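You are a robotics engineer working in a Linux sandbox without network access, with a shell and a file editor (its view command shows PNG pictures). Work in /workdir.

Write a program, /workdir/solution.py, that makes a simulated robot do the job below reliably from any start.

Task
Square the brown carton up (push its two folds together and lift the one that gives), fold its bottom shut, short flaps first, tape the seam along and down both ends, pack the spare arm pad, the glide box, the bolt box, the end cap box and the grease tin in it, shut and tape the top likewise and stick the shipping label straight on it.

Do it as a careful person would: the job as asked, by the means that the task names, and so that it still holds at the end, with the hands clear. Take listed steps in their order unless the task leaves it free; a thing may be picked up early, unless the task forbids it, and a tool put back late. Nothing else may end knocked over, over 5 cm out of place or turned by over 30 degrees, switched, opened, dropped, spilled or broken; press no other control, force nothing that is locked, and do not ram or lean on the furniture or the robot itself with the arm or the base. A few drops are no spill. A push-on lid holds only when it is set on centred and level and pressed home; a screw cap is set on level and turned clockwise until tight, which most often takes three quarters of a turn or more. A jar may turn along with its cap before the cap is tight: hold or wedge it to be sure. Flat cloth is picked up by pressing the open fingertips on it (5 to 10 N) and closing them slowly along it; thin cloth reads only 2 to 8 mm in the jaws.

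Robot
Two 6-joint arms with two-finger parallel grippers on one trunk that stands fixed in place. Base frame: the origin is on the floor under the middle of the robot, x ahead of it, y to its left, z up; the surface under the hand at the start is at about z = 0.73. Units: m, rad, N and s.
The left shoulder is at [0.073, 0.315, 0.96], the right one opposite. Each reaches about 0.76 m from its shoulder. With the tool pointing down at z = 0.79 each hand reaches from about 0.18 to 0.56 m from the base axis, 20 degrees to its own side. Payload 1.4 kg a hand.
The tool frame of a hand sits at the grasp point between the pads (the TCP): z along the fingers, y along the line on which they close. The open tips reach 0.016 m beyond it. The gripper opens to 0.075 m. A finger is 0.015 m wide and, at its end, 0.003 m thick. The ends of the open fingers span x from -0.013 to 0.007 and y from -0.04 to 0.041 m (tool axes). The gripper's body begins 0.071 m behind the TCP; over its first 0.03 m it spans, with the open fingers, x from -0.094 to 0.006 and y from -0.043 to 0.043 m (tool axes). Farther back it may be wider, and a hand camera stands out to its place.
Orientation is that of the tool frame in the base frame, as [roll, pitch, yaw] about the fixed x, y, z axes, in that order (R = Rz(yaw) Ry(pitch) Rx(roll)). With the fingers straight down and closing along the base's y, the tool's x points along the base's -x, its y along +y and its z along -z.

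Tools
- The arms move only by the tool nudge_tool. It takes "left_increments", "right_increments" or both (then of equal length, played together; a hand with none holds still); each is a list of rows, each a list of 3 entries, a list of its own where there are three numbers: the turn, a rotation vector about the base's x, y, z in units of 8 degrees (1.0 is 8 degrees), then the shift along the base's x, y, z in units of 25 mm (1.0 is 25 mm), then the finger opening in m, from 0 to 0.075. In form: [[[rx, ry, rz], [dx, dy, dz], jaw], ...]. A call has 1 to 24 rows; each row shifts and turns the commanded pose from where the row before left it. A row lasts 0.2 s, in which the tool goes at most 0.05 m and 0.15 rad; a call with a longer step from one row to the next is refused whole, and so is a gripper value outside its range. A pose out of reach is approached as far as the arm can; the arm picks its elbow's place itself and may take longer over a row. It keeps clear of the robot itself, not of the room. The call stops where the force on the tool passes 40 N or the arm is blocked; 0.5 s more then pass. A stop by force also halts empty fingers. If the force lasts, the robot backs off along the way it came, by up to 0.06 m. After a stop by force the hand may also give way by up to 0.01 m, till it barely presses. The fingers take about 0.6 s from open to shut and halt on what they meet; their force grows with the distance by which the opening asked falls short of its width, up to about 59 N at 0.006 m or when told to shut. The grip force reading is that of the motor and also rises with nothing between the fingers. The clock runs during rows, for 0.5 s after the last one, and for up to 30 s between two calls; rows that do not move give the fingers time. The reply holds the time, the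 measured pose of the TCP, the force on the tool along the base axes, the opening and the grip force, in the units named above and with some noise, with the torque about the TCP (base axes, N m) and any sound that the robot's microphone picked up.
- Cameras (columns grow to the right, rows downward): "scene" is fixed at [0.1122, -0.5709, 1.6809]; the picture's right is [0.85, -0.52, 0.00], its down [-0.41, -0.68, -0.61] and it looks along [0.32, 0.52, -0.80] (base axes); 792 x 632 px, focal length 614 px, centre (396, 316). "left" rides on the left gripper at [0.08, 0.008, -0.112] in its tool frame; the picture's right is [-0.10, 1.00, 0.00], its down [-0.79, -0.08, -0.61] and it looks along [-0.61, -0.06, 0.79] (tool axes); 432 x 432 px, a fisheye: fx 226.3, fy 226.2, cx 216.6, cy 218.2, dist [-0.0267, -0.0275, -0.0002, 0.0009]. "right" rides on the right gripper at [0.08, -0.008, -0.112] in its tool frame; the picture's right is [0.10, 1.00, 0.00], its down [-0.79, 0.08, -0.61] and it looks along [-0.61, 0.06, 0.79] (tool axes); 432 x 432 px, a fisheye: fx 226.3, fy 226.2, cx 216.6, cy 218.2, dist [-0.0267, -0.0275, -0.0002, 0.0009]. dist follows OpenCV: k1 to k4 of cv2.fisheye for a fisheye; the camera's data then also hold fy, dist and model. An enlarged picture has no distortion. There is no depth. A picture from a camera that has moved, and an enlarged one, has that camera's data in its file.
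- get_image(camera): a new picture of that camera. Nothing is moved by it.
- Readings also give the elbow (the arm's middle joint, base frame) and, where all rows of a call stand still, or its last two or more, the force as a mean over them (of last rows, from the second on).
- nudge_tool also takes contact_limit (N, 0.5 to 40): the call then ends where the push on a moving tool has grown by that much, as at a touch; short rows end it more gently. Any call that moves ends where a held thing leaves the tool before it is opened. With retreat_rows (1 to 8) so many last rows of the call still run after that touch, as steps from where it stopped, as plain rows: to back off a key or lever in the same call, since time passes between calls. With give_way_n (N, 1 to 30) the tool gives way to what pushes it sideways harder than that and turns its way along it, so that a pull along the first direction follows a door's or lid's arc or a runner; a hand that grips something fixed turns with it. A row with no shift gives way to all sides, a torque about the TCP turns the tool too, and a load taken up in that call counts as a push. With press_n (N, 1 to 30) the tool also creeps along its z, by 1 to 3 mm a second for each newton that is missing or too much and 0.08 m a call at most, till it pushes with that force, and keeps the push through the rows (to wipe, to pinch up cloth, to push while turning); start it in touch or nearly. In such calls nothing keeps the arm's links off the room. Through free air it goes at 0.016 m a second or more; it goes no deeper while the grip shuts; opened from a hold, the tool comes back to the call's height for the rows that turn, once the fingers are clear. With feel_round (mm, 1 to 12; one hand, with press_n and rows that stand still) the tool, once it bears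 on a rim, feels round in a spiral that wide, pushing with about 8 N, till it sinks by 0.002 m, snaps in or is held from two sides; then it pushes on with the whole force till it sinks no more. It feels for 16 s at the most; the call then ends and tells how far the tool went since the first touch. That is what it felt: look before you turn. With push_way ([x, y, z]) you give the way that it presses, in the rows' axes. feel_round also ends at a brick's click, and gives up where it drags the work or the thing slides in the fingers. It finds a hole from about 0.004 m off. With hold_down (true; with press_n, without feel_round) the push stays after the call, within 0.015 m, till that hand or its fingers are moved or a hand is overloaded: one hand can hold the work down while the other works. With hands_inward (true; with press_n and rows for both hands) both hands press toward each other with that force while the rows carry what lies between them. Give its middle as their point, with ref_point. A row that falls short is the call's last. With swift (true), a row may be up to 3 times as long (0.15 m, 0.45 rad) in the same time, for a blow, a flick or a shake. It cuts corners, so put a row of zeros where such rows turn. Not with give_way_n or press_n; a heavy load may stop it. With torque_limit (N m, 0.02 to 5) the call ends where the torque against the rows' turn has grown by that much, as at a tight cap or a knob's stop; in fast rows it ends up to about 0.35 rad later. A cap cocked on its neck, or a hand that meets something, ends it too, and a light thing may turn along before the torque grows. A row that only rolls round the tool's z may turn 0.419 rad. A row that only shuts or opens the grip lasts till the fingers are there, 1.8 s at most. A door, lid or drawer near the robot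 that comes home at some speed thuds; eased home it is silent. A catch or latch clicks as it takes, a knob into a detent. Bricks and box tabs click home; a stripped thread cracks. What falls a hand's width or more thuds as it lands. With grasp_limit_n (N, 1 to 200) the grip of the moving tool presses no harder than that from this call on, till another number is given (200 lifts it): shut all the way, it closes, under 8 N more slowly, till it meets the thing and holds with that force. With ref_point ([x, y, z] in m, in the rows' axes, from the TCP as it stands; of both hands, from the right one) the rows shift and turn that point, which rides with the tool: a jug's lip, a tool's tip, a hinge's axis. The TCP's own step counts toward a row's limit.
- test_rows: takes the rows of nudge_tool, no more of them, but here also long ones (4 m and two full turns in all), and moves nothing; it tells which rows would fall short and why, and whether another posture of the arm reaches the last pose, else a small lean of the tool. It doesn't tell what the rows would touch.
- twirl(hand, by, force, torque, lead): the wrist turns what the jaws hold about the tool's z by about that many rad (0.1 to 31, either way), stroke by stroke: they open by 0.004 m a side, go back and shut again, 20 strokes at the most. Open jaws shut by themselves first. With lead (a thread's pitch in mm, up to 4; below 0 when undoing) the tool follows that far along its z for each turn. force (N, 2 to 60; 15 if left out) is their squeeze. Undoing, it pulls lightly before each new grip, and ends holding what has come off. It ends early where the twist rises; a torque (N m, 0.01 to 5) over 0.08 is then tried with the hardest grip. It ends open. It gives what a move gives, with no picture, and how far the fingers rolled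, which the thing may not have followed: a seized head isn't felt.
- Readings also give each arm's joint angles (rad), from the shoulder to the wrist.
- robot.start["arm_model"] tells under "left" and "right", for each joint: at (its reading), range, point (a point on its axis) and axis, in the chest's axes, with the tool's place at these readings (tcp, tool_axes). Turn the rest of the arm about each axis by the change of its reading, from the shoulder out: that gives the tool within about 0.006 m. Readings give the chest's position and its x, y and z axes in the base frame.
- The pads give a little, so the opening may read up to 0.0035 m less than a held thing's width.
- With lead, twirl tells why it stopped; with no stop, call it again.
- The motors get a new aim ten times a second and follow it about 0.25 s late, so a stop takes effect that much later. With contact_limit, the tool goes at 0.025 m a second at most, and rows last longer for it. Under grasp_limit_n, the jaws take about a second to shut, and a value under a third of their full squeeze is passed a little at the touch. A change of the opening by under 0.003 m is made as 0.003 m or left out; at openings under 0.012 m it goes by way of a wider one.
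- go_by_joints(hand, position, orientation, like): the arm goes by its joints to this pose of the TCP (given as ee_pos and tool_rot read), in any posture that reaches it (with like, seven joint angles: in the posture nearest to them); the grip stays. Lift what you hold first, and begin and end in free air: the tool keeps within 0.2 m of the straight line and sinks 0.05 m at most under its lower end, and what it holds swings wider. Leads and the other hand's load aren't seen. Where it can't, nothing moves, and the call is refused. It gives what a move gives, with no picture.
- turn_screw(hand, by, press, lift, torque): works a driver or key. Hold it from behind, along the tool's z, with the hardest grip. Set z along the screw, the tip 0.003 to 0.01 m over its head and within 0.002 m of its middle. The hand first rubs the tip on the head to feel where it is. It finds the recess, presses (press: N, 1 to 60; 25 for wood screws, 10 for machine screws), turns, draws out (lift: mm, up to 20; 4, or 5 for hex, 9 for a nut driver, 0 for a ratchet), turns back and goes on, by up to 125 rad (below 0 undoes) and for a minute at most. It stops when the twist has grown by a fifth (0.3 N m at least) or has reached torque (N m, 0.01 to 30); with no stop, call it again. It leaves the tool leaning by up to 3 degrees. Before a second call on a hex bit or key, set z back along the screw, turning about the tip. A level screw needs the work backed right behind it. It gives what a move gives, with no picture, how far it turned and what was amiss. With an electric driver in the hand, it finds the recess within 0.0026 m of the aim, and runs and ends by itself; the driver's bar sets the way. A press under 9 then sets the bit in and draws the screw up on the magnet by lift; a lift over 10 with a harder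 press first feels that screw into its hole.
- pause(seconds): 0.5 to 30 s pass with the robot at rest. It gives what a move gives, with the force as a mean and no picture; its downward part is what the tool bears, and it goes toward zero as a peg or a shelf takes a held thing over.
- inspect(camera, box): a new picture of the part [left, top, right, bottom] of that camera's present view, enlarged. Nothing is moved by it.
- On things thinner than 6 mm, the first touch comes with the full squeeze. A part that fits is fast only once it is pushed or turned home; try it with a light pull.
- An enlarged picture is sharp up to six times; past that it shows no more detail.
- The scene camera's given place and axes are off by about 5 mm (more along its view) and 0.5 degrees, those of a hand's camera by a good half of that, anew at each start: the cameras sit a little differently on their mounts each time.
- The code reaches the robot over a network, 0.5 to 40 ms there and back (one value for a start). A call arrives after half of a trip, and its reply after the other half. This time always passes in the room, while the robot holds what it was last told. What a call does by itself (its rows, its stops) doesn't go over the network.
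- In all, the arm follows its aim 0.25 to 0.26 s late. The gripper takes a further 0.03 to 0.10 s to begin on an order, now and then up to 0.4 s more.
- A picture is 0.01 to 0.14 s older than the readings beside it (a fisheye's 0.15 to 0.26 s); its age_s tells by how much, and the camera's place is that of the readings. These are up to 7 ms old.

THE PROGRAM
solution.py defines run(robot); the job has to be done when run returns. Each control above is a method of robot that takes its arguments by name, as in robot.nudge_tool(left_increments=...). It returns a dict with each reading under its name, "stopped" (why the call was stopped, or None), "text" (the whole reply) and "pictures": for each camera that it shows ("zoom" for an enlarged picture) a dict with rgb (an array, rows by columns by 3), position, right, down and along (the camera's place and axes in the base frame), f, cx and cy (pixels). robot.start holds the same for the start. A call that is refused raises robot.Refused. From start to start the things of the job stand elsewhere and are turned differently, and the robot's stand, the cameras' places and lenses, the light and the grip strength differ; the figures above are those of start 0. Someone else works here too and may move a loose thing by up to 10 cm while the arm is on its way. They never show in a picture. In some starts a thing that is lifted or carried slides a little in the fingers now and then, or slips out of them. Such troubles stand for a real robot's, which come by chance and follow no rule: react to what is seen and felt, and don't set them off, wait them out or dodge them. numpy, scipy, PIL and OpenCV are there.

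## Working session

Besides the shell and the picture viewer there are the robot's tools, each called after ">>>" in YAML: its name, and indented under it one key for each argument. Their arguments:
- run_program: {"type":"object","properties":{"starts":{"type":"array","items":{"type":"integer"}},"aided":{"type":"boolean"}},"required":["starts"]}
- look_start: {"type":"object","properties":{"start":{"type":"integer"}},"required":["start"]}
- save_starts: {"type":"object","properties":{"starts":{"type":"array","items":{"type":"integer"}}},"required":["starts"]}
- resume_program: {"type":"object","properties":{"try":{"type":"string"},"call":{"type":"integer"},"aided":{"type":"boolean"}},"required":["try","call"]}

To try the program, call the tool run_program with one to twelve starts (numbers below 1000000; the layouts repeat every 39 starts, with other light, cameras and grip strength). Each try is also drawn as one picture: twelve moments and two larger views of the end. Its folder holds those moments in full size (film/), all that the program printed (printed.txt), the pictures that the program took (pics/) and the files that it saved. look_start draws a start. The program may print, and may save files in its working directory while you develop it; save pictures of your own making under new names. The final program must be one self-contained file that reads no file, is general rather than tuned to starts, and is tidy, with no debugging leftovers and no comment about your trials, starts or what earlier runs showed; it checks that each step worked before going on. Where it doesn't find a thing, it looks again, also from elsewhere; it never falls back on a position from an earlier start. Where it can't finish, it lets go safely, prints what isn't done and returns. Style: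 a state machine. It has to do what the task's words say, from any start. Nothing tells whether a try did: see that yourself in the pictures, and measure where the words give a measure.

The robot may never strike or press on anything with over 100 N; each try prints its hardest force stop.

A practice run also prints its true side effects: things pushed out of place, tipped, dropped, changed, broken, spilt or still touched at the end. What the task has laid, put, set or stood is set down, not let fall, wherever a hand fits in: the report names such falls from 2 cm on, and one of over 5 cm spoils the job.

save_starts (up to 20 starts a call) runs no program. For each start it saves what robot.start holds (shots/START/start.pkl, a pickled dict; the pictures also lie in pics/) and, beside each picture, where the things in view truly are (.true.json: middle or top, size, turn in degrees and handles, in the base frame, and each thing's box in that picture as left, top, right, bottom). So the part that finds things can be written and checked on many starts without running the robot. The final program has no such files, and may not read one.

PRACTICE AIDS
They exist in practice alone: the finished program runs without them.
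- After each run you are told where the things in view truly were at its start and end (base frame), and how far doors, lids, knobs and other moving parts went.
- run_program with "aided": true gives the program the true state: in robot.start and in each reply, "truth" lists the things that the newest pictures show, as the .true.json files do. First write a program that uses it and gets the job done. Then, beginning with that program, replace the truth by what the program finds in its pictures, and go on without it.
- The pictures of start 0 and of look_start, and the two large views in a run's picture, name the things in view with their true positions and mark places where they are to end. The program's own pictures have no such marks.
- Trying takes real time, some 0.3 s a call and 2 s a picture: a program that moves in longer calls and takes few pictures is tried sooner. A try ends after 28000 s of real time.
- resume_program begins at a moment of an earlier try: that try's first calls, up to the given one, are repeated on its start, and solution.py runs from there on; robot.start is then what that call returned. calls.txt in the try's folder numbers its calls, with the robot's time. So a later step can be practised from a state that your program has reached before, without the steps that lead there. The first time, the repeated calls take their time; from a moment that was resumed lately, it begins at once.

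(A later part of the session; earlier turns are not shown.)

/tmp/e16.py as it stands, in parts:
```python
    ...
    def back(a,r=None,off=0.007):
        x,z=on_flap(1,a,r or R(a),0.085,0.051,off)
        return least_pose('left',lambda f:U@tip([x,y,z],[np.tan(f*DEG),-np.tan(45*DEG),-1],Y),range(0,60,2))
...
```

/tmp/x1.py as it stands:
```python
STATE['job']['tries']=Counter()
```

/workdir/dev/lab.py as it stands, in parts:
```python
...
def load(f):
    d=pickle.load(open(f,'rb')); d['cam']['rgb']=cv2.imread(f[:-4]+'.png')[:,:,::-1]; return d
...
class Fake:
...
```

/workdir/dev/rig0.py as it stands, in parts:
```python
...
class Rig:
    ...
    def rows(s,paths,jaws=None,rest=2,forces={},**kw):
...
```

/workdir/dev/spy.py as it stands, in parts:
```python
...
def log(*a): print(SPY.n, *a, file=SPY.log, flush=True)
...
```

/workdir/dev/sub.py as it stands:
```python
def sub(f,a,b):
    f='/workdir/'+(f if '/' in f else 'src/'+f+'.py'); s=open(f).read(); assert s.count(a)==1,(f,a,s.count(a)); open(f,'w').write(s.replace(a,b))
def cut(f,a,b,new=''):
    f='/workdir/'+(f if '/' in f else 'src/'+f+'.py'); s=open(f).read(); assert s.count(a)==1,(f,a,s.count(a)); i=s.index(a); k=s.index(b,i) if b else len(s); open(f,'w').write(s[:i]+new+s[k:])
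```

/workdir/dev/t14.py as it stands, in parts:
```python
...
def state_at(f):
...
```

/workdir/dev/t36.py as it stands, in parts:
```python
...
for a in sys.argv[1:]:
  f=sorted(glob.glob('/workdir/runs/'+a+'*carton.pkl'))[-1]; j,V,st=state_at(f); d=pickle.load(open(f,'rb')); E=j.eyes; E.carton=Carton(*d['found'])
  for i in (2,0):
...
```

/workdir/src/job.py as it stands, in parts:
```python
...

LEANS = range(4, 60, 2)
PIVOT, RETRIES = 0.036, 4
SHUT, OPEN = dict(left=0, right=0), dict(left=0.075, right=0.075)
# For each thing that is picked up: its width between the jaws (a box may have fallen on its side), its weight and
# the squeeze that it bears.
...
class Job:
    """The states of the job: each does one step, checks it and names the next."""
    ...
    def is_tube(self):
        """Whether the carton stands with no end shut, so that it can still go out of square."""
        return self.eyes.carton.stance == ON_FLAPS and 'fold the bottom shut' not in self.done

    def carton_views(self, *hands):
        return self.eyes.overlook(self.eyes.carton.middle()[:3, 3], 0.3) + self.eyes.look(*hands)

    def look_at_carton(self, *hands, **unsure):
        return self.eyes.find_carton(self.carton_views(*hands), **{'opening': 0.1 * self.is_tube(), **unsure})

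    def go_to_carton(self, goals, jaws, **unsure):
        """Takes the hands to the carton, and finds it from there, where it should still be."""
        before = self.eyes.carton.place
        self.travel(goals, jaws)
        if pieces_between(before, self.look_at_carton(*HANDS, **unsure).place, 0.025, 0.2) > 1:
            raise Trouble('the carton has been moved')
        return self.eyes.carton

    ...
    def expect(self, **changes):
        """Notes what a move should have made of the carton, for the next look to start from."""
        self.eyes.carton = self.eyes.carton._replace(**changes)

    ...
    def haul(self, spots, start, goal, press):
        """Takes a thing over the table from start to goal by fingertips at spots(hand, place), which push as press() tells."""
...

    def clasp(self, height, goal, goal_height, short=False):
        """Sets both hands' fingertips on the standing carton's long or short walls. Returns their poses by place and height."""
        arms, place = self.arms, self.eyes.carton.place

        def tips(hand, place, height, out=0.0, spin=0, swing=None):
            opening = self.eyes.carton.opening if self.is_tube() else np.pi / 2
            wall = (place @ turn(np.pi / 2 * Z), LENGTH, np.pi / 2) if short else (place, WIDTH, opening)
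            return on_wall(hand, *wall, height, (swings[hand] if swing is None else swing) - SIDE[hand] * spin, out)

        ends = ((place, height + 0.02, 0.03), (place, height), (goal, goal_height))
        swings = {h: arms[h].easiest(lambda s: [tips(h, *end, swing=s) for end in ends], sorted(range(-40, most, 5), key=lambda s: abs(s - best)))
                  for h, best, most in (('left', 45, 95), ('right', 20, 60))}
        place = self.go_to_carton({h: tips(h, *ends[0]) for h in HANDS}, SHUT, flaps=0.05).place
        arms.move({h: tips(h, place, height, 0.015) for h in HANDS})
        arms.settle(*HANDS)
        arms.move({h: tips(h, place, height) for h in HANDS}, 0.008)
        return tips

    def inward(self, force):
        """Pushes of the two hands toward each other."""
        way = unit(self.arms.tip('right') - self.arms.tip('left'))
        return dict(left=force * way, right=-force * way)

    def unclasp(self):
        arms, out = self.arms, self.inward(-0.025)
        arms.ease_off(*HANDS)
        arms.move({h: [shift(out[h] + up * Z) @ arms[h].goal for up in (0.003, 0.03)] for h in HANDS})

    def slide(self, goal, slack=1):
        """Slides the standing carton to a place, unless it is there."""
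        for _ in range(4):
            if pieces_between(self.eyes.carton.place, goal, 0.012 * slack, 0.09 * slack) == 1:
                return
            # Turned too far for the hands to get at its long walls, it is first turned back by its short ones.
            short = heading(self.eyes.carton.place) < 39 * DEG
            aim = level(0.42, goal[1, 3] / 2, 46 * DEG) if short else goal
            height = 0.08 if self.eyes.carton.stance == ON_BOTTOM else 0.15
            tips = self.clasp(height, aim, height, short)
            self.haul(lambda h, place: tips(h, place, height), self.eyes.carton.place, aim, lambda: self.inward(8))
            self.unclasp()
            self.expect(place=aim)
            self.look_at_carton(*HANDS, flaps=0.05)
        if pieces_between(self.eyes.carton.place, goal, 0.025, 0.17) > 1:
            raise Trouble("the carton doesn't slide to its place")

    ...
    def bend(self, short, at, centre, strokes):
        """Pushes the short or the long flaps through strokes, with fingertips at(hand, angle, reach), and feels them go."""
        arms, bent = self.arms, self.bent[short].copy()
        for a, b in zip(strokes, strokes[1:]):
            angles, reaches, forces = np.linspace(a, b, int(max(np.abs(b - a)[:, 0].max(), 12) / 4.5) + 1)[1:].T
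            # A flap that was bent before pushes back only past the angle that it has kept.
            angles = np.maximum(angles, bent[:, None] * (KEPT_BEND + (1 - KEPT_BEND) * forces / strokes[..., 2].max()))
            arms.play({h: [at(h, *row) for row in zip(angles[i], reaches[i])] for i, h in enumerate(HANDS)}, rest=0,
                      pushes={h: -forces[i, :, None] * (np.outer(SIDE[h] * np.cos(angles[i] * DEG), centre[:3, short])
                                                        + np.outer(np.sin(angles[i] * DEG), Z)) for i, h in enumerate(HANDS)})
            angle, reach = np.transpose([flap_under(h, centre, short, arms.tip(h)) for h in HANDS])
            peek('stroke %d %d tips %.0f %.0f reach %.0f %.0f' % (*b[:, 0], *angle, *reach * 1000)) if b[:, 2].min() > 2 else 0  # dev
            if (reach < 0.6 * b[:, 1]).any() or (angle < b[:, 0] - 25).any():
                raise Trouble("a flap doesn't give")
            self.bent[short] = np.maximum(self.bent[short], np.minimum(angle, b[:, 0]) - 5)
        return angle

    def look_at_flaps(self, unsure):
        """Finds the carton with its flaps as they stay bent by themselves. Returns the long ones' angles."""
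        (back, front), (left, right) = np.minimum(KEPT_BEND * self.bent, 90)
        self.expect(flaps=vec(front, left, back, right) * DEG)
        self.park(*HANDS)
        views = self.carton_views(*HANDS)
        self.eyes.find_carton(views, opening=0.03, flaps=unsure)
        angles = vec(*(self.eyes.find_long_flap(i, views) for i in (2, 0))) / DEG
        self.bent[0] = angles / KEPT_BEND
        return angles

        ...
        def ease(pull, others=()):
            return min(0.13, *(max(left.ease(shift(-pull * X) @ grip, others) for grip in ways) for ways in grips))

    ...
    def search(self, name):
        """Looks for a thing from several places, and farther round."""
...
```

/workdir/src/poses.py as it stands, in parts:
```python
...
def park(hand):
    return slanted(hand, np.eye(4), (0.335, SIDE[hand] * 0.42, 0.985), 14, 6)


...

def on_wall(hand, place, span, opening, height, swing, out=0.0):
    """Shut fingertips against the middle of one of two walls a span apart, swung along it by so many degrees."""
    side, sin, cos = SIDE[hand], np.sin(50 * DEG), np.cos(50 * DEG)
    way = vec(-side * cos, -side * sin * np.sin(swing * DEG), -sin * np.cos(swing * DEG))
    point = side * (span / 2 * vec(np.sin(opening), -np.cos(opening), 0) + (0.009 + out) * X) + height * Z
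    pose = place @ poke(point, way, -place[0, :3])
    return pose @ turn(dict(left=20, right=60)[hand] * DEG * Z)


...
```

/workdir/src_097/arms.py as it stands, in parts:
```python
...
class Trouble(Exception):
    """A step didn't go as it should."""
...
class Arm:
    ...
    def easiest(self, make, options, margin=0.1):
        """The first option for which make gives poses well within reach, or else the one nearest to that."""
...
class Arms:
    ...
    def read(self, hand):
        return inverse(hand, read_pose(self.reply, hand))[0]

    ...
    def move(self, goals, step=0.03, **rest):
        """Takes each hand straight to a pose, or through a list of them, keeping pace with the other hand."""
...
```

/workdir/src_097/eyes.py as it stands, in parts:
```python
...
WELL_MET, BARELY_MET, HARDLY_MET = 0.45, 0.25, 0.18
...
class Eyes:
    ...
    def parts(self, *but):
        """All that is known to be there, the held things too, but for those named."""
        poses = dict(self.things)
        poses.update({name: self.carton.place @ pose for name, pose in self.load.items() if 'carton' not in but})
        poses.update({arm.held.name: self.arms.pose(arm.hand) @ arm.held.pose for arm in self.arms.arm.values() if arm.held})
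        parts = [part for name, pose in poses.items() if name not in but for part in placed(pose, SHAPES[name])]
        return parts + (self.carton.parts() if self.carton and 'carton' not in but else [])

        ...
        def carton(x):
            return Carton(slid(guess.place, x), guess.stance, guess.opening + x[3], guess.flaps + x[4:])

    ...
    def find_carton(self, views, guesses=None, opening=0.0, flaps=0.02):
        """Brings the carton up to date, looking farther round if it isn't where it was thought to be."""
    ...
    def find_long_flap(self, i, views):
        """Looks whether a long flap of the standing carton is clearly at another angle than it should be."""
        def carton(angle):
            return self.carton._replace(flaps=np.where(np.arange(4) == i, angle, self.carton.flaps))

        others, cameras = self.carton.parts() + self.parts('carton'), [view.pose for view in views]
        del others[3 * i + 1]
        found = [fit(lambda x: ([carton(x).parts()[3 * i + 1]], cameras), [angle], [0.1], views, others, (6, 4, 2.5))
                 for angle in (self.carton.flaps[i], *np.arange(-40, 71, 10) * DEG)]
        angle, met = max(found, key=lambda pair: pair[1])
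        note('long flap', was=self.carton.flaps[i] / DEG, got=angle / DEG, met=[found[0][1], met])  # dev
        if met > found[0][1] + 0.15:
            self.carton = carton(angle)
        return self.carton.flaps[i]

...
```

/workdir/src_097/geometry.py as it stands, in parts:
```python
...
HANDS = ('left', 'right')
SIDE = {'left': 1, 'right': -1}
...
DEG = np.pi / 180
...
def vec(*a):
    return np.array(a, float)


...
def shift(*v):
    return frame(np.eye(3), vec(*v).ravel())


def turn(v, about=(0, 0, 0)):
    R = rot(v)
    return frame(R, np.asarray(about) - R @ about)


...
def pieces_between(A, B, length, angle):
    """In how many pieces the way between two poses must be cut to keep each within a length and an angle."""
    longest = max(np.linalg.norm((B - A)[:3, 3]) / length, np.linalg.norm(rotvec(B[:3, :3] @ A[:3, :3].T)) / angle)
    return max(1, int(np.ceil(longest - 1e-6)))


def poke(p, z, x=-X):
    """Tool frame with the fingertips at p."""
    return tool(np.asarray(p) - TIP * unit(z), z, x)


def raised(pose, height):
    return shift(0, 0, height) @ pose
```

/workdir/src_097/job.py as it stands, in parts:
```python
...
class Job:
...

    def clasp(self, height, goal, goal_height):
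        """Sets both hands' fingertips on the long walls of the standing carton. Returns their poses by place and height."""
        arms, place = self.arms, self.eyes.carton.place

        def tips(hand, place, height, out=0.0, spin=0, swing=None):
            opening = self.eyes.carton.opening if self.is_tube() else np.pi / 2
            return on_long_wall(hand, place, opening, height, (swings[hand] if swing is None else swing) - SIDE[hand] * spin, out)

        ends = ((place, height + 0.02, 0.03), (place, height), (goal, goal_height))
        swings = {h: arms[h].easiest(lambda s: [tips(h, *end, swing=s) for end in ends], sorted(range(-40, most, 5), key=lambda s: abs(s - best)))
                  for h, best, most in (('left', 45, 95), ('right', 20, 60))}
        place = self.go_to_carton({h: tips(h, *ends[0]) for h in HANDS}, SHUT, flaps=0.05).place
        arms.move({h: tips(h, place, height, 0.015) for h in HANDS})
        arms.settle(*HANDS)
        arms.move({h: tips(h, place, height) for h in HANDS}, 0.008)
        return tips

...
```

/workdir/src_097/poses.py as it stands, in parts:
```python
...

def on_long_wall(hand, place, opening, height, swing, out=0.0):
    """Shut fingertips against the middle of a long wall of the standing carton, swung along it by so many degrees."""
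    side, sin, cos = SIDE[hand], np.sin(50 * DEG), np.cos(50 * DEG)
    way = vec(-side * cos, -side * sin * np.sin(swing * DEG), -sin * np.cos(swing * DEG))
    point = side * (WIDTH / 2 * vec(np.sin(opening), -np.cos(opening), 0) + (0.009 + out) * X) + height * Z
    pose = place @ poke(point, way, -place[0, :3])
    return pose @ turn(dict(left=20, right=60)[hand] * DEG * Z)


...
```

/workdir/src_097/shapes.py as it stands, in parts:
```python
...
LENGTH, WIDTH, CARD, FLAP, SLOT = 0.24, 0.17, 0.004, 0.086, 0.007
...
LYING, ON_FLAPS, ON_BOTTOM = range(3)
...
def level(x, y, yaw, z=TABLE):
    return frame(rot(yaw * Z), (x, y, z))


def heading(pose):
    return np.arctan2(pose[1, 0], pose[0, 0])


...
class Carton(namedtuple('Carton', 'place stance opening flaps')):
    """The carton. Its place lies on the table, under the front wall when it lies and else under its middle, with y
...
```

```bash
cd /workdir; cat > dev/t38.py <<'EOF'
__name__='x'
exec(open('/workdir/dev/t14.py').read())
j=Job(Fake(0)); arms=j.arms
def reach(place,goal,height,short,along,stance):
    def tips(hand,place,height,out,swing):
        return on_wall(hand,place@turn(short*np.pi/2*Z)@shift(along*Y),(WIDTH,LENGTH)[short],np.pi/2,height,swing,out)
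    ends=((place,height+0.02,0.03),(place,height,0),(goal,height,0))
    sw={h:arms[h].easiest(lambda s:[tips(h,*e,s) for e in ends],sorted(range(-40,most,5),key=lambda s:abs(s-best))) for h,best,most in (('left',45,95),('right',20,60))}
    a=min(arms[h].ease(tips(h,*e,sw[h])) for h in HANDS for e in ends)
    b=min(arms[h].ease(tips(h,*e,sw[h]),Carton(e[0],stance,np.pi/2,np.zeros(4)).parts()) for h in HANDS for e in ends)
    return a,b
HOLDS=[(0,0),(0,0.045),(0,0.09),(1,0),(1,-0.055),(1,0.055),(0,-0.07)]
if len(sys.argv)>1:
  t=time.time()
  for height,stance in ((0.08,ON_BOTTOM),(0.15,ON_FLAPS))[int(sys.argv[1]):][:1]:
    for y in (-0.14,0,0.14):
      print('height',height,'y',y,' headings',*('%7d'%a for a in range(10,121,12)))
      for x in (0.33,0.38,0.44,0.50,0.56):
        row=[]
        for a in range(10,121,12):
            p=level(x,y,a*DEG); r=[reach(p,p,height,*h,stance) for h in HOLDS]
            row.append(''.join('#' if b>0.03 else '+' if a_>0.03 else '.' for a_,b in r))
        print('   x %.2f                  '%x,*row)
  print(time.time()-t)
EOF
python3 dev/t38.py 0 > /tmp/a0 & python3 dev/t38.py 1 > /tmp/a1; wait; cat /tmp/a0 /tmp/a1
```

```text
height 0.08 y -0.14  headings      10      22      34      46      58      70      82      94     106     118
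   x 0.33                   ...+#+. ...++.# #...#.# ##....# ###...# ###...# ##+...# #++...# ++....# +.....+
   x 0.38                   ...##+. #..+#+. ###++.# ###...# ###...# ###...# ###...# ##+...# #++...# +++...#
   x 0.44                   ...###. ...##+. ###+.+. ###...# ###...# ###...# ###...# ###...# ##+...# #++...#
   x 0.50                   ...###. ...#.#. ..#.... ###.... ###...# ###...# ###...# ###...# ###...# ###....
   x 0.56                   ...#.#. .....#. ....... .##.... ###.... ###...# ###...# ###...# ###.... ..#....
height 0.08 y 0  headings      10      22      34      46      58      70      82      94     106     118
   x 0.33                   ...+#+. ...++.. ....#.# ##....# ###...# ###...# ##+...# #++...# ++....# +.....+
   x 0.38                   ...##+. ...+#+. ##.++.# ###.#.# ###...# ###...# ###...# ##+...# #++...# +++...#
   x 0.44                   ...###. ...##+. ...++++ ###..+# ###...# ###...# ###...# ###...# ##+...# #++...#
   x 0.50                   ...###. ...###. .....#. ###.... ###...# ###...# ###...# ###...# ###...# ###....
   x 0.56                   ...###. ...#.#. ....... .##.... ###.... ###...# ###...# ###...# ###...# .##....
height 0.08 y 0.14  headings      10      22      34      46      58      70      82      94     106     118
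   x 0.33                   ...+#+. ...++.. ....#.. ......# #.....# ###...# ##+...# #++...# ++....# +.....+
   x 0.38                   ...##+. ...+#+. ...++.. #.....# ##....# ###...# ###...# ##+...# #++...# +++...#
   x 0.44                   ...###. ...##+. ...+++. .....+. ###...# ###...# ###...# ###...# ##+...# #++...#
   x 0.50                   ...###. ...###. ...+.#. ....... ###...# ###...# ###...# ###...# ###...# ###....
   x 0.56                   ...###. ...#.#. ....... ....... ###.... ###...# ###...# ###...# ###.... .##....
32.822062492370605
height 0.15 y -0.14  headings      10      22      34      46      58      70      82      94     106     118
   x 0.33                   ...##+. ##.+++# ##.+++# ##....# ###...# ###...# ###...# ###...# +++...# +++...+
   x 0.38                   ...##+. ##.+#+. ###+++# ###...# ###...# ###...# ###...# ###...# #++...# +++...#
   x 0.44                   ...###. ...##+. ###.... ###...# ###...# ###...# ###...# ###...# ###...# #++...#
   x 0.50                   ...###. ...#.#. .##.... ###.... ###...# ###...# ###...# ###...# ###...# ###....
   x 0.56                   ...#.#. ....... ....... .##.... ###.... ###...# ###...# ###...+ ###.... .......
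height 0.15 y 0  headings      10      22      34      46      58      70      82      94     106     118
   x 0.33                   ...##+. ...+++. #..+++# ##.+#+# ###...# ###...# ###...# ###...# +++...# +++...+
   x 0.38                   ...##+. ...+#+. ##.+++# ###+++# ###...# ###...# ###...# ###...# #++...# +++...#
   x 0.44                   ...###. ...##+. ...++++ ###...# ###...# ###...# ###...# ###...# ###...# #++...#
   x 0.50                   ...###. ...###. .....+. ###...+ ###...# ###...# ###...# ###...# ###...# ###....
   x 0.56                   ...###. ...#.#. ....... .##.... ###.... ###...# ###...# ###...+ ###.... .##....
height 0.15 y 0.14  headings      10      22      34      46      58      70      82      94     106     118
   x 0.33                   ...##+. ...+++. ...+++. ...+#+# #.....# ###...# ###...# ###...# +++...# +++...+
   x 0.38                   ...##+. ...+#+. ...+++. #..+.+# ##....# ###...# ###...# ###...# #++...# +++...#
   x 0.44                   ...###. ...##+. ...+++. .....+. ###...# ###...# ###...# ###...# ###...# #++...#
   x 0.50                   ...###. ...###. .....+. ....... ###...# ###...# ###...# ###...# ###...# ###....
   x 0.56                   ...###. ...#.#. ....... ....... ##..... ###...# ###...# ###...+ ###.... .##....
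31.990251064300537
```

```bash
cd /workdir; python3 - <<'EOF'
import glob,re,collections,numpy as np
S=collections.defaultdict(list)
for f in sorted(glob.glob('/workdir/runs/0[89]*/log.txt')+glob.glob('/workdir/runs/1*/log.txt')):
    st=None; first=None; rows=[]
    for l in open(f):
        if ' == ' in l:
            if st=='fold_long' and rows:
                mv=max(r[-1] for r in rows); ov=max(max(r[2]-r[0],r[3]-r[1]) for r in rows)
                if mv>15 or ov>9: print(f[14:26],' '.join('%+d/%+d(%d)'%(r[2]-r[0],r[3]-r[1],r[4]) for r in rows), '->',l.split()[2])
                else:
                    for r in rows: S[r[:2]].append((r[2]-r[0],r[3]-r[1],r[4]))
            st=l.split()[2]; first=None; rows=[]
        m=re.search(r'carton met .* at (\S+) (\S+)',l)
        m2=re.search(r'stroke (\d+) (\d+) tips (\S+) (\S+) reach \S+ \S+ T\[(\S+) (\S+)',l)
        if st=='fold_long' and m: first=np.array([float(m[1]),float(m[2])])
        if st=='fold_long' and m2: rows.append((*map(int,m2.groups()[:4]),1000*np.linalg.norm(first-[float(m2[5]),float(m2[6])])))
for k,v in S.items(): v=np.array(v); print(k,len(v),'min',v.min(0).round(),'max',v.max(0).round(),'mean',v.mean(0).round())
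EOF
```

```text
091_start40/ +2/-1(3) -3/-1(3) +0/-2(3) +0/-1(3) -1/+0(3) +4/+0(3) +10/+2(3) +5/+4(3) -> tape
091_start58/ +2/+9(3) -6/+10(3) +30/+9(30) +30/+9(30) +14/+8(30) +20/+9(41) +16/+17(45) -2/+10(53) -> tape
101_start20/ -4/+32(20) -1/+32(23) -4/+32(38) -2/+1(38) +16/+9(68) +22/+10(71) +26/+10(84) +7/-1(87) -> recover
101_start25/ +0/+2(2) -2/+3(2) -1/+1(3) -1/+1(3) +2/+1(0) +0/+2(0) +10/+2(0) +3/+4(0) -> tape
101_start25/ +1/+1(1) -3/+2(1) -1/-1(0) -1/+0(0) -1/+1(0) +3/+3(0) +10/+1(0) +4/+5(0) -> tape
(16, 10) 102 min [-3. -4.  0.] max [3. 4. 6.] mean [ 1. -0.  3.]
(34, 10) 102 min [-8. -4.  0.] max [-2.  5.  6.] mean [-4.  0.  3.]
(30, 16) 102 min [-5. -4.  0.] max [1. 3. 6.] mean [-2. -1.  3.]
(30, 50) 102 min [-6. -3.  0.] max [1. 5. 6.] mean [-2.  0.  3.]
(32, 48) 102 min [-5. -3.  0.] max [3. 7. 6.] mean [-1.  0.  3.]
(50, 52) 102 min [-6. -2.  0.] max [3. 7. 6.] mean [-1.  1.  3.]
(70, 70) 102 min [ 0. -2.  0.] max [9. 7. 6.] mean [6. 1. 3.]
(90, 90) 102 min [2. 1. 0.] max [6. 6. 8.] mean [4. 4. 3.]
```

```bash
cd /workdir; cat > /tmp/e3.py <<'EOF'
exec(open('/workdir/dev/sub.py').read())
cut('job','    def clasp(self','        place = self.go_to_carton({h: tips(h, *ends[0])','''    def clasp(self, height, goal, goal_height):
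        """Sets both hands' fingertips on the long walls of the standing carton. Returns their poses by place and height."""
        arms, place = self.arms, self.eyes.carton.place

        def tips(hand, place, height, out=0.0, spin=0, swing=None):
            opening = self.eyes.carton.opening if self.is_tube() else np.pi / 2
            return on_long_wall(hand, place, opening, height, (swings[hand] if swing is None else swing) - SIDE[hand] * spin, out)

        ends = ((place, height + 0.02, 0.03), (place, height), (goal, goal_height))
        swings = {h: arms[h].easiest(lambda swing: [tips(h, *end, swing=swing) for end in ends], SWINGS[h]) for h in HANDS}
''')
cut('job','    def slide(self','        if pieces_between(self.eyes.carton.place, goal, 0.025, 0.17) > 1:\n            raise Trouble("the carton doesn\'t slide','''    def prod(self, height):
        """Turns the standing carton with a push near the end of its front wall, so that its back wall comes within reach."""
        arms, place = self.arms, self.eyes.carton.place

        def tips(angle, swing, out=0.0):
            pushed = place @ turn(angle * Z, 0.07 * Y)
            return on_long_wall('right', pushed @ shift(-0.095 * Y), np.pi / 2, height, swing, out)

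        angles = np.linspace(0, max(64 * DEG - heading(place), 10 * DEG), 6)
        swing = arms['right'].easiest(lambda swing: [tips(0, swing, 0.03), tips(angles[-1], swing)], SWINGS['right'])
        place = self.go_to_carton(dict(left=park('left'), right=raised(tips(0, swing, 0.03), 0.02)), SHUT, flaps=0.05).place
        arms.move(dict(right=[tips(angle, swing) for angle in angles]), 0.008)
        arms.move(dict(right=raised(tips(angles[-1], swing, 0.03), 0.03)))
        self.expect(place=place @ turn(angles[-1] * Z, 0.07 * Y))

    def slide(self, goal, slack=1):
        """Slides the standing carton to a place, unless it is there."""
        height = 0.08 if self.eyes.carton.stance == ON_BOTTOM else 0.15
        for _ in range(4):
            place = self.eyes.carton.place
            if pieces_between(place, goal, 0.012 * slack, 0.09 * slack) == 1:
                return
            if max(self.arms['left'].ease(on_long_wall('left', place, np.pi / 2, height + 0.02, s, 0.03)) for s in SWINGS['left']) < 0.02:
                self.prod(min(height, 0.12))
            else:
                tips = self.clasp(height, goal, height)
                self.haul(lambda h, place: tips(h, place, height), self.eyes.carton.place, goal, lambda: self.inward(8))
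                self.unclasp()
                self.expect(place=goal)
            self.look_at_carton(*HANDS, flaps=0.05)
''')
cut('poses','def on_wall','    pose = place @ poke(point, way, -place[0, :3])','''def on_long_wall(hand, place, opening, height, swing, out=0.0):
    """Shut fingertips against the middle of a long wall of the standing carton, swung along it by so many degrees."""
    side, sin, cos = SIDE[hand], np.sin(50 * DEG), np.cos(50 * DEG)
    way = vec(-side * cos, -side * sin * np.sin(swing * DEG), -sin * np.cos(swing * DEG))
    point = side * (WIDTH / 2 * vec(np.sin(opening), -np.cos(opening), 0) + (0.009 + out) * X) + height * Z
''')
sub('job','''LEANS = range(4, 60, 2)
''','''LEANS = range(4, 60, 2)
SWINGS = dict(left=sorted(range(-40, 95, 5), key=lambda swing: abs(swing - 45)),
              right=sorted(range(-40, 60, 5), key=lambda swing: abs(swing - 20)))
''')
sub('job','''        self.park(*HANDS)
        views = self.carton_views(*HANDS)
        self.eyes.find_carton(views, opening=0.03, flaps=unsure)
''','''        views = self.carton_views(*HANDS)
        self.park(*HANDS)
        views += self.carton_views(*HANDS)
        self.eyes.find_carton(views, opening=0.03, flaps=unsure)
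''')
sub('job','''"""Finds the carton with its flaps as they stay bent by themselves. Returns the long ones' angles."""''',
'''"""Finds the carton's flaps as they stay bent, from near and with the arms drawn back. Returns the long ones' angles."""''')
sub('job','''                raise Trouble("a flap doesn't give")
''','''                raise Trouble("a flap doesn't give")
            if (angle > angles[:, -1] + 15).any():
                raise Trouble('a fingertip has lost its flap')
''')
sub('eyes','''"""Looks whether a long flap of the standing carton is clearly at another angle than it should be."""''','''"""Looks whether a long flap of the standing carton is clearly more open than it should be."""''')
sub('eyes','''(self.carton.flaps[i], *np.arange(-40, 71, 10) * DEG)]''','''(self.carton.flaps[i], *np.arange(-40 * DEG, self.carton.flaps[i], 10 * DEG))]''')
sub('eyes','''        if met > found[0][1] + 0.15:
            self.carton''','''        if met > max(found[0][1] + 0.2, WELL_MET):
            self.carton''')
EOF
python3 /tmp/e3.py; python3 - <<'EOF'
import glob,re,collections,numpy as np
S=collections.defaultdict(list)
for f in sorted(glob.glob('/workdir/runs/09*/log.txt')+glob.glob('/workdir/runs/1*/log.txt')):
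    for l in open(f):
        if ' == ' in l: st=l.split()[2]
        m=re.search(r'stroke (\d+) (\d+) tips (\S+) (\S+) reach',l)
        if m and st=='fold_short': r=list(map(int,m.groups())); S[r[0]].append((r[2]-r[0],r[3]-r[1]))
for k,v in S.items(): v=np.array(v); print(k,len(v),v.min(0),v.max(0))
EOF
cat > /tmp/t39.py <<'EOF'
__name__='x'
exec(open('/workdir/dev/t14.py').read())
for f in ['091_start58/n0555','091_start58/n0585','083_start15/n0210','098_start93/n0712','101_start20/n0191','101_start20/n0222','098_start96/n0562','078_start1/n0215']:
    try:
        f=glob.glob('/workdir/runs/'+f+'*carton.pkl')[0]; j,V,st=state_at(f); j.eyes.carton=Carton(*pickle.load(open(f,'rb'))['found']); METS=[]
        print(f[14:31],(j.eyes.carton.flaps/DEG).round(),[round(j.eyes.find_long_flap(i,V)/DEG) for i in (0,2)],METS)
    except Exception as e: print(f,repr(e))
EOF
python3 /tmp/t39.py; python3 dev/build.py resume=101_start20:fold_long extra=/tmp/x1.py stop=turn_over
```

```text
18 61 [-6 -9] [2 0]
45 61 [ -6 -24] [ 1 -1]
75 61 [ -9 -18] [ 2 10]
110 61 [ -9 -14] [4 4]
140 61 [-10 -11] [3 3]
091_start58/n0555 [-1. 89. -1. 88.] [-17, -1] [array([0.26, 0.77]), array([0.65, 0.65])]
091_start58/n0585 [54. 91. 51. 89.] [54, 10] [array([0.38, 0.57]), array([0.43, 0.66])]
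083_start15/n0210 [-8. 91. -1. 91.] [-8, -1] [array([0.71, 0.71]), array([0.56, 0.59])]
098_start93/n0712 [-6. 90. -1. 88.] [-6, -1] [array([0.75, 0.75]), array([0.37, 0.47])]
101_start20/n0191 [-0. 92. -2. 92.] [0, -2] [array([0.35, 0.43]), array([0.82, 0.82])]
101_start20/n0222 [48. 93. 49. 91.] [5, 22] [array([0.37, 0.65]), array([0.31, 0.76])]
098_start96/n0562 [-0. 93. -2. 90.] [0, -31] [array([0.77, 0.77]), array([0.43, 0.67])]
078_start1/n0215_ [53. 90. 52. 90.] [53, 52] [array([0.61, 0.63]), array([0.46, 0.47])]
resume 101_start20 call 270
```

>>> resume_program:
  try: "101_start20"
  call: 270
  aided: true

```text
start 20: the program ran to its end; ended at 613 s after 222 calls; force stops 0; side effects: none; picture: runs/103_start20/film.png
truly, at the start (base frame, m): brown carton middle [0.416, 0.093, 0.732], turned -68.0 degrees; spare arm pad middle [0.364, 0.395, 0.754], turned 84.0 degrees; brown carton inside top [0.374, 0.076, 0.818], turned -68.0 degrees; glide box middle [0.568, 0.333, 0.761], turned 84.0 degrees; bolt box middle [0.473, 0.338, 0.757], turned 84.0 degrees; end cap box middle [0.578, 0.427, 0.759], turned 174.0 degrees; grease tin middle [0.474, 0.433, 0.757], turned 84.0 degrees; shipping label middle [0.49, -0.464, 0.817], turned -87.0 degrees; brown carton front bottom flap middle [0.329, 0.058, 0.732], turned to 0.0 degrees (shut 90.0, open 0.0); brown carton left bottom flap middle [0.319, 0.092, 0.739], turned to 0.0 degrees (shut 90.0, open 0.0); brown carton back bottom flap middle [0.393, -0.1, 0.742], turned to 0.0 degrees (shut 90.0, open 0.0); brown carton right bottom flap middle [0.41, -0.131, 0.735], turned to -0.0 degrees (shut 90.0, open 0.0); brown carton left wall middle [0.402, 0.126, 0.739], turned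 to 2.0 degrees (shut 90.0, open 0.0); brown carton back wall middle [0.48, -0.064, 0.742], turned to 178.0 degrees (shut 90.0, open 0.0); brown carton right wall middle [0.493, -0.097, 0.735], turned to 2.0 degrees (shut 90.0, open 0.0); teal work t-shirt middle [0.427, 0.672, 0.774], its own corners (two of the hem, then the upper outer ends) [[0.333, 0.664, 0.734], [0.438, 0.692, 0.732], [0.347, 0.544, 0.742], [0.358, 0.732, 0.731]], the middle of its top edge [0.538, 0.64, 0.734], 12% lying open
truly, at the end (base frame, m): brown carton middle [0.38, -0.047, 0.866], turned -28.0 degrees; spare arm pad middle [0.364, 0.395, 0.754], turned 84.0 degrees; brown carton inside top [0.421, 0.03, 0.911], turned -28.0 degrees; glide box middle [0.568, 0.333, 0.761], turned 84.0 degrees; bolt box middle [0.473, 0.338, 0.757], turned 84.0 degrees; end cap box middle [0.578, 0.427, 0.759], turned 174.0 degrees; grease tin middle [0.474, 0.433, 0.757], turned 84.0 degrees; shipping label middle [0.49, -0.464, 0.817], turned -87.0 degrees; red tape gun middle [0.34, -0.432, 0.771], turned 49.0 degrees; packing board middle [0.472, -0.395, 0.736], turned -87.0 degrees; label feeder middle [0.516, -0.463, 0.779], turned -87.0 degrees; order board middle [0.458, 0.385, 0.736], turned 84.0 degrees; teal work t-shirt middle [0.427, 0.672, 0.774], its own corners (two of the hem, then the upper outer ends) [[0.333, 0.664, 0.734], [0.438, 0.692, 0.732], [0.347, 0.544, 0.742], [0.358, 0.732, 0.731]], the middle of its top edge [0.538, 0.64, 0.734], 12% lying open; brown carton left wall middle [0.315, 0.087, 0.866], turned to 88.7 degrees (shut 90.0, open 0.0); brown carton left bottom flap middle [0.353, 0.065, 0.911], turned to 92.8 degrees (shut 90.0, open 0.0); brown carton back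 wall middle [0.465, 0.105, 0.866], turned to 91.3 degrees (shut 90.0, open 0.0)
truly, parts that move: brown carton front bottom flap turns from 90 (shut) to 0 (open) degrees: 0 at the start, -2.5 to 90.4 on the way, 90.3 at the end; brown carton left bottom flap turns from 90 (shut) to 0 (open) degrees: 0 at the start, 0 to 153 on the way, 92.8 at the end; brown carton back bottom flap turns from 90 (shut) to 0 (open) degrees: 0 at the start, -2.5 to 90.4 on the way, 90.3 at the end; brown carton right bottom flap turns from 90 (shut) to 0 (open) degrees: -0 at the start, -1.2 to 146.1 on the way, 91.5 at the end; brown carton left wall turns from 90 (shut) to 0 (open) degrees: 2 at the start, 2 to 95.9 on the way, 88.7 at the end; brown carton back wall turns from 90 (shut) to 0 (open) degrees: 178 at the start, 45 to 178 on the way, 91.3 at the end; brown carton right wall turns from 90 (shut) to 0 (open) degrees: 2 at the start, 2 to 135 on the way, 88.7 at the end; brown carton left top flap turns from 90 (shut) to 0 (open) degrees: 0 at the start, 0 to 0 on the way, 0 at the end
fold_long: a fingertip has lost its flap
Not done: pack the spare arm pad, pack the glide box, pack the bolt box, pack the end cap box, pack the grease tin, put the order board back, fold the top shut, tape the top, put the tape gun back, stick the label on.
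```

```bash
cd /workdir; grep -v "  roll\| ! " $(ls -d runs/10*_start20 | tail -1)/log.txt | cut -c1-200
```

```text
274 carton met [0.66] at 0.480 0.136 47 open 88 flaps 3/93/21/90 err [-1.9 -0.6 0.7] -0.5 tilt -0 open 87.7 bot 1/93/22/89 top -0/0/1/0
279 carton met [0.62] at 0.509 0.150 59 open 88 flaps 4/93/22/90 err [-2.3 -0.9 0.7] -0.5 tilt -0 open 87.7 bot 1/93/22/89 top -0/0/1/0
283 carton met [0.52] at 0.510 0.151 59 open 88 flaps 4/93/22/90 err [-1.6 0.2 0.7] -0.5 tilt 0 open 87.7 bot 1/93/22/89 top -0/0/2/0
289   haul lag [ 0. -2. -1. -1.] pull [0. 0. 0. 0.]
290   haul lag [-1. -1. 3. -3.] pull [ 0. -0.1 -0. -0.1]
291   haul lag [ 0. -2. 1. -1.] pull [-0. -0.2 0.1 -0.2]
292   haul lag [-0. -2. 1. -2.] pull [-0. -0.3 0.2 -0.3]
293   haul lag [-0. -2. 0. -1.] pull [-0. -0.4 0.2 -0.4]
294   haul lag [-2. -2. -1. -1.] pull [-0. -0.4 0.2 -0.4]
300 carton met [0.66] at 0.422 0.016 55 open 87 flaps 4/93/21/90 err [-0.9 1.7 0.7] -0.8 tilt -0 open 87.7 bot 1/93/22/89 top 1/0/0/0
304 carton met [0.62] at 0.421 0.016 55 open 88 flaps 3/93/21/90 err [-2. 2.2 0.8] -0.8 tilt -0 open 87.7 bot 1/93/22/89 top 1/0/0/0
307    stroke 16 10 tips 40 15 reach 74 51 T[0.426 0.026 0.866] a[-0.00 -0.00 -1.00] b60 tilt 0 open 87.7 bot 7/93/42/89 top 1/0/0/0 F [-1 -4 -4] [ 2 4 -2]
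309    stroke 34 10 tips 41 16 reach 73 51 T[0.426 0.026 0.866] a[-0.00 -0.00 -1.00] b60 tilt 0 open 87.7 bot 7/93/43/89 top 1/0/0/0 F [-1 -4 -4] [ 2 4 -1]
313    stroke 30 16 tips 41 19 reach 54 73 T[0.427 0.028 0.866] a[-0.00 0.00 -1.00] b60 tilt 0 open 87.7 bot 12/93/44/89 top 1/0/2/0 F [-2 -3 -4] [ 2 4 -2]
315    stroke 30 50 tips 39 48 reach 51 66 T[0.430 0.032 0.866] a[-0.00 -0.00 -1.00] b60 tilt 0 open 87.7 bot 36/93/46/89 top 1/0/2/0 F [-3 -2 -2] [ 2 5 -6]
319    stroke 32 48 tips 47 57 reach 83 69 T[0.436 0.062 0.866] a[-0.00 -0.00 -1.00] b49 tilt -0 open 87.7 bot 15/93/24/89 top 1/0/2/0 F [-1 -1 -2] [1 1 0]
321    stroke 50 52 tips 68 62 reach 76 68 T[0.437 0.065 0.866] a[-0.00 -0.00 -1.00] b48 tilt 0 open 87.7 bot 15/93/24/89 top 1/0/2/0 F [ 1 -2 -3] [ 1 0 -1]
322    TROUBLE fold_long a fingertip has lost its flap T[0.437 0.065 0.866] a[-0.00 -0.00 -1.00] b48 tilt 0 open 87.7 bot 15/93/24/89 top 1/0/2/0 F [ 1 -2 -3] [ 1 0 -1]
322 == recover t=410
335 carton met [0.73] at 0.433 0.075 54 open 88 flaps 19/92/23/91 err [-1.9 1. 0.9] -0.7 tilt -0 open 87.7 bot 15/93/24/89 top 1/0/2/0
335 long flap was 22.81 got [22.6] met [0.89 0.89]
335 long flap was 18.51 got [16.4] met [0.79 0.80]
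338 carton met [0.74] at 0.434 0.075 54 open 88 flaps 18/93/23/91 err [-1.5 1.1 0.9] -0.6 tilt -0 open 87.7 bot 15/93/24/89 top 1/0/2/0
338 == fold_long t=425
342 carton met [0.67] at 0.433 0.076 54 open 88 flaps 17/93/24/91 err [-1.9 1.3 0.7] -0.9 tilt -0 open 87.7 bot 14/93/24/89 top 1/0/1/0
348   haul lag [ 1. -5. -3. -2.] pull [0. 0. 0. 0.]
349   haul lag [-1. -4. -1. -4.] pull [ 0.1 -0.3 -0.1 -0.1]
350   haul lag [ 1. -4. -1. -2.] pull [ 0. -0.5 -0.2 -0.3]
356 carton met [0.69] at 0.419 0.016 57 open 88 flaps 18/93/23/90 err [-1.6 1.6 0.7] -0.4 tilt 0 open 87.7 bot 14/93/24/89 top 1/0/1/0
360 carton met [0.63] at 0.419 0.016 58 open 88 flaps 17/92/21/90 err [-2.2 1.7 0.8] -0.2 tilt -0 open 87.7 bot 14/93/24/89 top 1/0/1/0
363    stroke 16 10 tips 40 30 reach 74 48 T[0.422 0.017 0.866] a[0.00 -0.00 -1.00] b59 tilt -0 open 87.7 bot 26/93/40/89 top 0/0/1/0 F [-1 -4 -4] [ 2 4 -3]
365    stroke 34 10 tips 41 30 reach 74 49 T[0.422 0.017 0.866] a[-0.00 -0.00 -1.00] b59 tilt -0 open 87.7 bot 26/93/41/89 top 0/0/1/0 F [-1 -4 -4] [ 2 3 -2]
369    stroke 30 16 tips 43 33 reach 54 75 T[0.423 0.019 0.866] a[-0.00 0.00 -1.00] b58 tilt 0 open 87.7 bot 28/93/43/89 top 0/0/2/0 F [-2 -3 -4] [ 2 3 -2]
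371    stroke 30 50 tips 43 51 reach 54 75 T[0.423 0.019 0.866] a[-0.00 0.00 -1.00] b58 tilt 0 open 87.7 bot 46/93/44/89 top 0/0/2/0 F [-2 -2 -2] [ 1 3 -5]
375    stroke 32 48 tips 40 49 reach 80 75 T[0.421 0.022 0.866] a[-0.00 -0.00 -1.00] b58 tilt -0 open 88.9 bot 44/93/42/89 top 1/0/2/0 F [ 0 -4 -5] [ 1 2 -4]
377    stroke 50 52 tips 58 53 reach 77 75 T[0.421 0.022 0.866] a[-0.00 0.00 -1.00] b58 tilt 0 open 88.9 bot 47/93/59/89 top 1/0/2/0 F [-1 -2 -4] [ 1 2 -4]
379    stroke 70 70 tips 79 68 reach 69 75 T[0.421 0.022 0.866] a[-0.00 -0.00 -1.00] b58 tilt 0 open 88.9 bot 62/93/78/89 top 1/0/2/0 F [ 0 -2 -5] [ 1 1 -5]
381    stroke 90 90 tips 93 90 reach 70 72 T[0.420 0.019 0.866] a[-0.00 -0.00 -1.00] b58 tilt 0 open 88.7 bot 88/93/90/90 top 3/0/2/0 F [ 4 -2 -9] [-1 -2 -5]
390 carton met [0.67] at 0.418 0.021 57 open 89 flaps 55/92/54/87 err [-1.3 2.6 1. ] -0.5 tilt 0 open 88.7 bot 53/93/53/89 top 2/0/2/0
390 long flap was 54.30 got [54.3] met [0.66 0.66]
390 long flap was 54.92 got [54.7] met [0.73 0.73]
390 == tape t=489
394 find met [0.70] gun at 0.334 -0.436 0.774 47 err 0.5 -1.2 2.8 mm 0.1 deg
399 find met [0.58] gun at 0.335 -0.434 0.774 48 err 1.4 0.4 3.1 mm 0.8 deg
400    down r dp [ 1 0 -1] F [-0.5 -0. 0.7] jaw 74.7
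402    grip r dp [ 0 2 -1] F [-0.4 -0.4 1. ] jaw 21.8
408 held met [0.71] moved [ 0.8 -0.8 4. ] turned [0.3 0.3 0.6] gun at 0.601 -0.087 1.028 -48 err 2.2 4.2 -1.4 mm -42.1 deg
408 carton met [0.65] at 0.419 0.021 58 open 89 flaps 54/92/53/87 err [-1. 2.3 0.8] -0.2 tilt 0 open 88.7 bot 53/93/53/89 top 2/0/2/0
414 held met [0.66] moved [-0.2 -0.6 -6.5] turned [ 0.2 -1.3 -0.4] gun at 0.600 -0.092 1.030 8 err 1.6 -0.2 -0.1 mm 13.1 deg
414 carton met [0.52] at 0.420 0.023 57 open 89 flaps 90/90/90/90 err [-1.3 3. 0.9] -0.6 tilt 0 open 88.7 bot 90/93/90/91 top 1/0/2/0
446 held met [0.59] moved [-1. -0.1 3.4] turned [ 0.4 -0.1 0. ] gun at 0.448 0.009 1.078 -38 err 1.3 2.8 0.1 mm 2.2 deg
446 carton met [0.62] at 0.418 0.023 57 open 89 flaps 91/90/91/90 err [-1.6 2. 0.8] -0.2 tilt 0 open 88.7 bot 90/93/90/91 top 1/0/2/0
474 taped near rrr seam rrrrrrrrrrrr far rrrs
478 == lay_gun t=594
482 held met [0.43 0.47 0.36 0.10 0.10] moved [ 0.1 0.6 -6.4] turned [ 0.1 -2.1 0.1] gun at 0.331 -0.438 0.822 47 err -0.7 -0.3 6.4 mm 0.6 deg
486    set r dp [3 3 9] F [ 1.2 0.5 -1.9] jaw 21.8
490 find met [0.64] gun at 0.338 -0.432 0.774 49 err -1.1 1.8 3.2 mm -0.2 deg
492 carton met [0.63] at 0.418 0.029 62 open 89 flaps 92/90/92/90 err [-3.3 1.3 1. ] -0.4 tilt 0 open 88.7 bot 90/93/90/91 top 1/0/2/0
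492 == turn_over t=613
```

```bash
cd /workdir; cat > dev/tp <<'EOF'
#!/usr/bin/env python3
import glob,re,sys
for f in sorted(sum((glob.glob('/workdir/runs/%s*/log.txt'%a) for a in sys.argv[1:]),[])):
    rows=[]
    for l in open(f):
        if '  roll to' in l:
            h=l.split('heard')[1]
            rows.append(''.join(w[0] for w in re.findall('rip|snap',h)) or '.')
        if ' taped ' in l:
            s=[r if len(r)==1 else '('+r+')' for r in rows]
            print(f[14:25],l.split()[0],''.join(s[:8]),''.join(s[8:12]),''.join(s[12:24]),''.join(s[24:36]),''.join(s[36:41]),''.join(s[41:47]),''.join(s[47:]))
            rows=[]
        if 'TROUBLE' in l: rows=[]
EOF
chmod +x dev/tp; dev/tp 101; grep -n -B9 -A3 "TROUBLE" runs/101_start24/log.txt | grep -v "  roll" | cut -c1-260
```

```text
101_start21 321 .r.r.r.. .... r.r.r.rr.r.r .r..r.r.r.r. ..... rr..r. .s
101_start21 736 .r.r.r.. .... r..r.r.r.r.r .r.r.r.r.r.. ..... rr..r(sr) (sr)s
101_start22 303 r..r.r.. .... r..rr.r.r.r. rr..r.r.r.r. ..... r.r.r. .s
101_start22 689 .r.r.r.. ...r ..r.rr.r.r.r .r.r..r.r.r. ..... r.r.r(sr) .s
101_start23 309 .r.r.r.. ...r ..r.r.r.r.r. rr..r.r.r.r. ..... r..r.. .s
101_start23 440 .r.r.r.. .r.. ..r.r.r.r.r. rr.r..r.r.r. ..... rr..r. .s
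101_start23 834 .r(sr)..r.. .... r...r.rr.r.r r..r..r.r.r. ..... rr..r(sr) .s
101_start23 945 .r.r.r.. .... rr..rr.r.r.r r..r.r..r.r. ..... rr..r(sr) .s
101_start24 316 .r.r.r.. .... r.r.r.r.rr.r r...rr..r.r. ..... r.r.r. .s
101_start24 720 .r.r.r.. .... r.rr.r.r.r.r r..r.r.r.r.. ..... r.rr.(sr) (sr)s
101_start25 307 .r.r.r.. .r.. ..r.r.r.r.r. r.r.r..rr..r ..... r.r.r. .s
101_start25 704 .rr..r.. ...r ..r.rr..r.rr .r.r..r.r.r. ..... r.r.r(sr) .s
101_start26 302 ..r..r.. .... r.r.r.r.r.r. r.r.r.r.r.r. ..... rr..r. .s
101_start26 414 .r.r.r.. ...r ..r.r.r.r.r. r.r.r.r.r.r. ..... r.r.r. .s
101_start26 807 .r.r.r.. ...r ..r.r.rr.r.. .r.r..r.r.r. ..... rr.r.(sr) .s
101_start27 323 .r.r.r.. ...r ..r.r.r.r.r. rr.r..rr..r. ..... rr.r.. ..s
101_start27 712 .r.r.r.. ...r ..r.rr.r.r.r .r.r..r.r.r. ....r .r..r(sr) .s
35-110 carton met [0.24 0.68] at 0.530 0.105 -3 open 24 flaps -0/-1/-0/0 err [1.6 1.4 0.2] -0.2 tilt 0 open 23.9 bot 0/0/0/-0 top 0/0/0/-0
36-110 == square_up t=146
37-114 carton met [0.51] at 0.530 0.107 -3 open 23 flaps 0/-1/0/0 err [1.3 2.2 1.3] -0.2 tilt 0 open 22.5 bot 0/0/0/-0 top 0/0/0/-0
38-124    ninety T[0.529 0.105 0.819] a[1.00 -0.05 -0.00] b-3 tilt 1 open 87.7 bot 0/0/0/-0 top 0/0/0/-0 F [ 0 0 -3] [ 1 2 -3]
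39-129 carton met [0.46] at 0.531 0.025 -1 open 87 flaps 0/-1/0/1 err [ 2. 2.8 -3.2] -0.5 tilt 2 open 89.6 bot 0/0/0/-0 top 0/0/0/-0
40-131    shifted T[0.533 0.022 0.821] a[1.00 0.02 0.00] b1 tilt 1 open 94.9 bot 0/0/0/-0 top 0/0/0/-0 F [ 0 -3 2] [ 0 4 -7]
41-134    alone T[0.533 0.028 0.818] a[1.00 0.01 -0.00] b1 tilt -0 open 96.7 bot 0/0/0/-0 top 1/0/0/-0 F [0 0 0] [ 0 2 -5]
42-136    114 T[0.526 0.063 0.803] a[1.00 -0.02 -0.00] b-1 tilt 0 open 124.9 bot 1/0/0/-0 top 1/0/0/-0 F [0 0 0] [ 0 -1 -3]
43-137    ! nudge_tool {'stopped': 'stopped in row 8 (right hand): the force on the tool passed its limit at 40 N (the readings are from after the stop); the commanded pose is now the measured 
44:138    TROUBLE square_up stopped in row 8 (right hand): the force on the tool passed its limit at 40 N (the readings are from after the stop); the commanded pose is now the measured one T[0.527 0.073 0.794] a[1.00 -0.01 -0.00] b-0 tilt -0 open 135.0 bot 1/0
45-138 == recover t=180
46-148 carton met [0.48 0.33 0.43 0.80 0.80] at 0.526 0.015 -1 open 89 flaps 0/-0/-0/1 err [0.9 1. 0.4] 0.2 tilt 0 open 89.1 bot 1/0/0/0 top 1/0/0/-0
47-148 == stand_up t=193
--
184-358 find met [0.92] end cap box at 0.375 0.293 0.742 13 err -1.0 3.6 -0.2 mm 0.5 deg
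185-358 find met [0.87] grease tin at 0.474 0.322 0.742 13 err -3.9 4.6 -0.2 mm -89.9 deg
186-362 carton met [0.63] at 0.415 0.016 53 open 92 flaps 2/-1/-1/0 err [2.2 2.9 0.6] -0.8 tilt -0 open 87.8 bot 90/90/90/90 top 1/0/0/0
187-368   haul lag [ 1. -6. -6. -0.] pull [0. 0. 0. 0.]
188-369   haul lag [-2. -3. -1. -2.] pull [ 0. -0.3 -0.3 -0. ]
189-375 carton met [0.65] at 0.376 0.039 53 open 92 flaps 2/-1/-2/1 err [2.7 1. 0.7] -0.7 tilt -0 open 87.8 bot 90/90/90/90 top 1/0/0/0
190-376 == pack t=530
191-379 find met [0.55] spare arm pad at 0.565 0.407 0.743 -76 err -4.4 18.1 0.6 mm 1.4 deg
192-380    ! nudge_tool {'left hand out of reach, approached as far as the arm can': 'row 3 (row 3: joint 4 at its end (1 is at the shoulder); short by 0.008 m and 0.017 rad)'}
193:381    TROUBLE pack a hand fell short of its place T[0.373 0.038 0.782] a[0.00 -0.00 1.00] b-126 tilt -0 open 87.8 bot 90/90/90/90 top 1/0/0/0 F [0 0 0] [0 0 2]
194-381 == recover t=535
195-391 carton met [0.80] at 0.376 0.037 53 open 92 flaps 2/-1/1/1 err [ 2. -0.6 1. ] -0.2 tilt -0 open 87.8 bot 90/90/90/90 top 1/0/0/0
196-391 == fetch_board t=547
--
198-394 find met [0.55] spare arm pad at 0.569 0.393 0.742 -78 err -0.3 2.4 -0.3 mm -0.3 deg
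199-394 find met [0.81] glide box at 0.356 0.382 0.742 -77 err 0.6 -0.3 -0.2 mm 0.0 deg
200-394 find met [0.85] bolt box at 0.447 0.408 0.742 -78 err 0.3 0.3 -0.3 mm -1.1 deg
201-394 find met [0.91] end cap box at 0.378 0.289 0.742 13 err 1.4 -0.3 -0.1 mm 0.5 deg
202-394 find met [0.87] grease tin at 0.477 0.318 0.742 13 err -1.2 0.8 -0.2 mm -89.8 deg
203-395 == pack t=552
204-398 find met [0.46] spare arm pad at 0.573 0.389 0.743 -78 err 3.9 -1.2 0.2 mm -0.3 deg
205-403 find met [0.48] spare arm pad at 0.574 0.389 0.742 -77 err 4.5 -0.9 -0.5 mm 0.0 deg
206-404    down l dp [14 2 17] F [-0.9 -0.1 -3. ] jaw 74.8
207:405    TROUBLE pack the jaws don't get round the spare arm pad T[0.373 0.038 0.782] a[0.00 -0.00 1.00] b-126 tilt -0 open 87.8 bot 90/90/90/90 top 1/0/0/0 F [-1 0 -3] [ 0 0 -1]
208-405 == recover t=561
209-413 carton met [0.73] at 0.376 0.040 53 open 92 flaps 0/-1/-0/1 err [2.1 2.1 1. ] -0.3 tilt -0 open 87.8 bot 90/90/90/90 top 1/0/0/0
210-413 == fetch_board t=572
```

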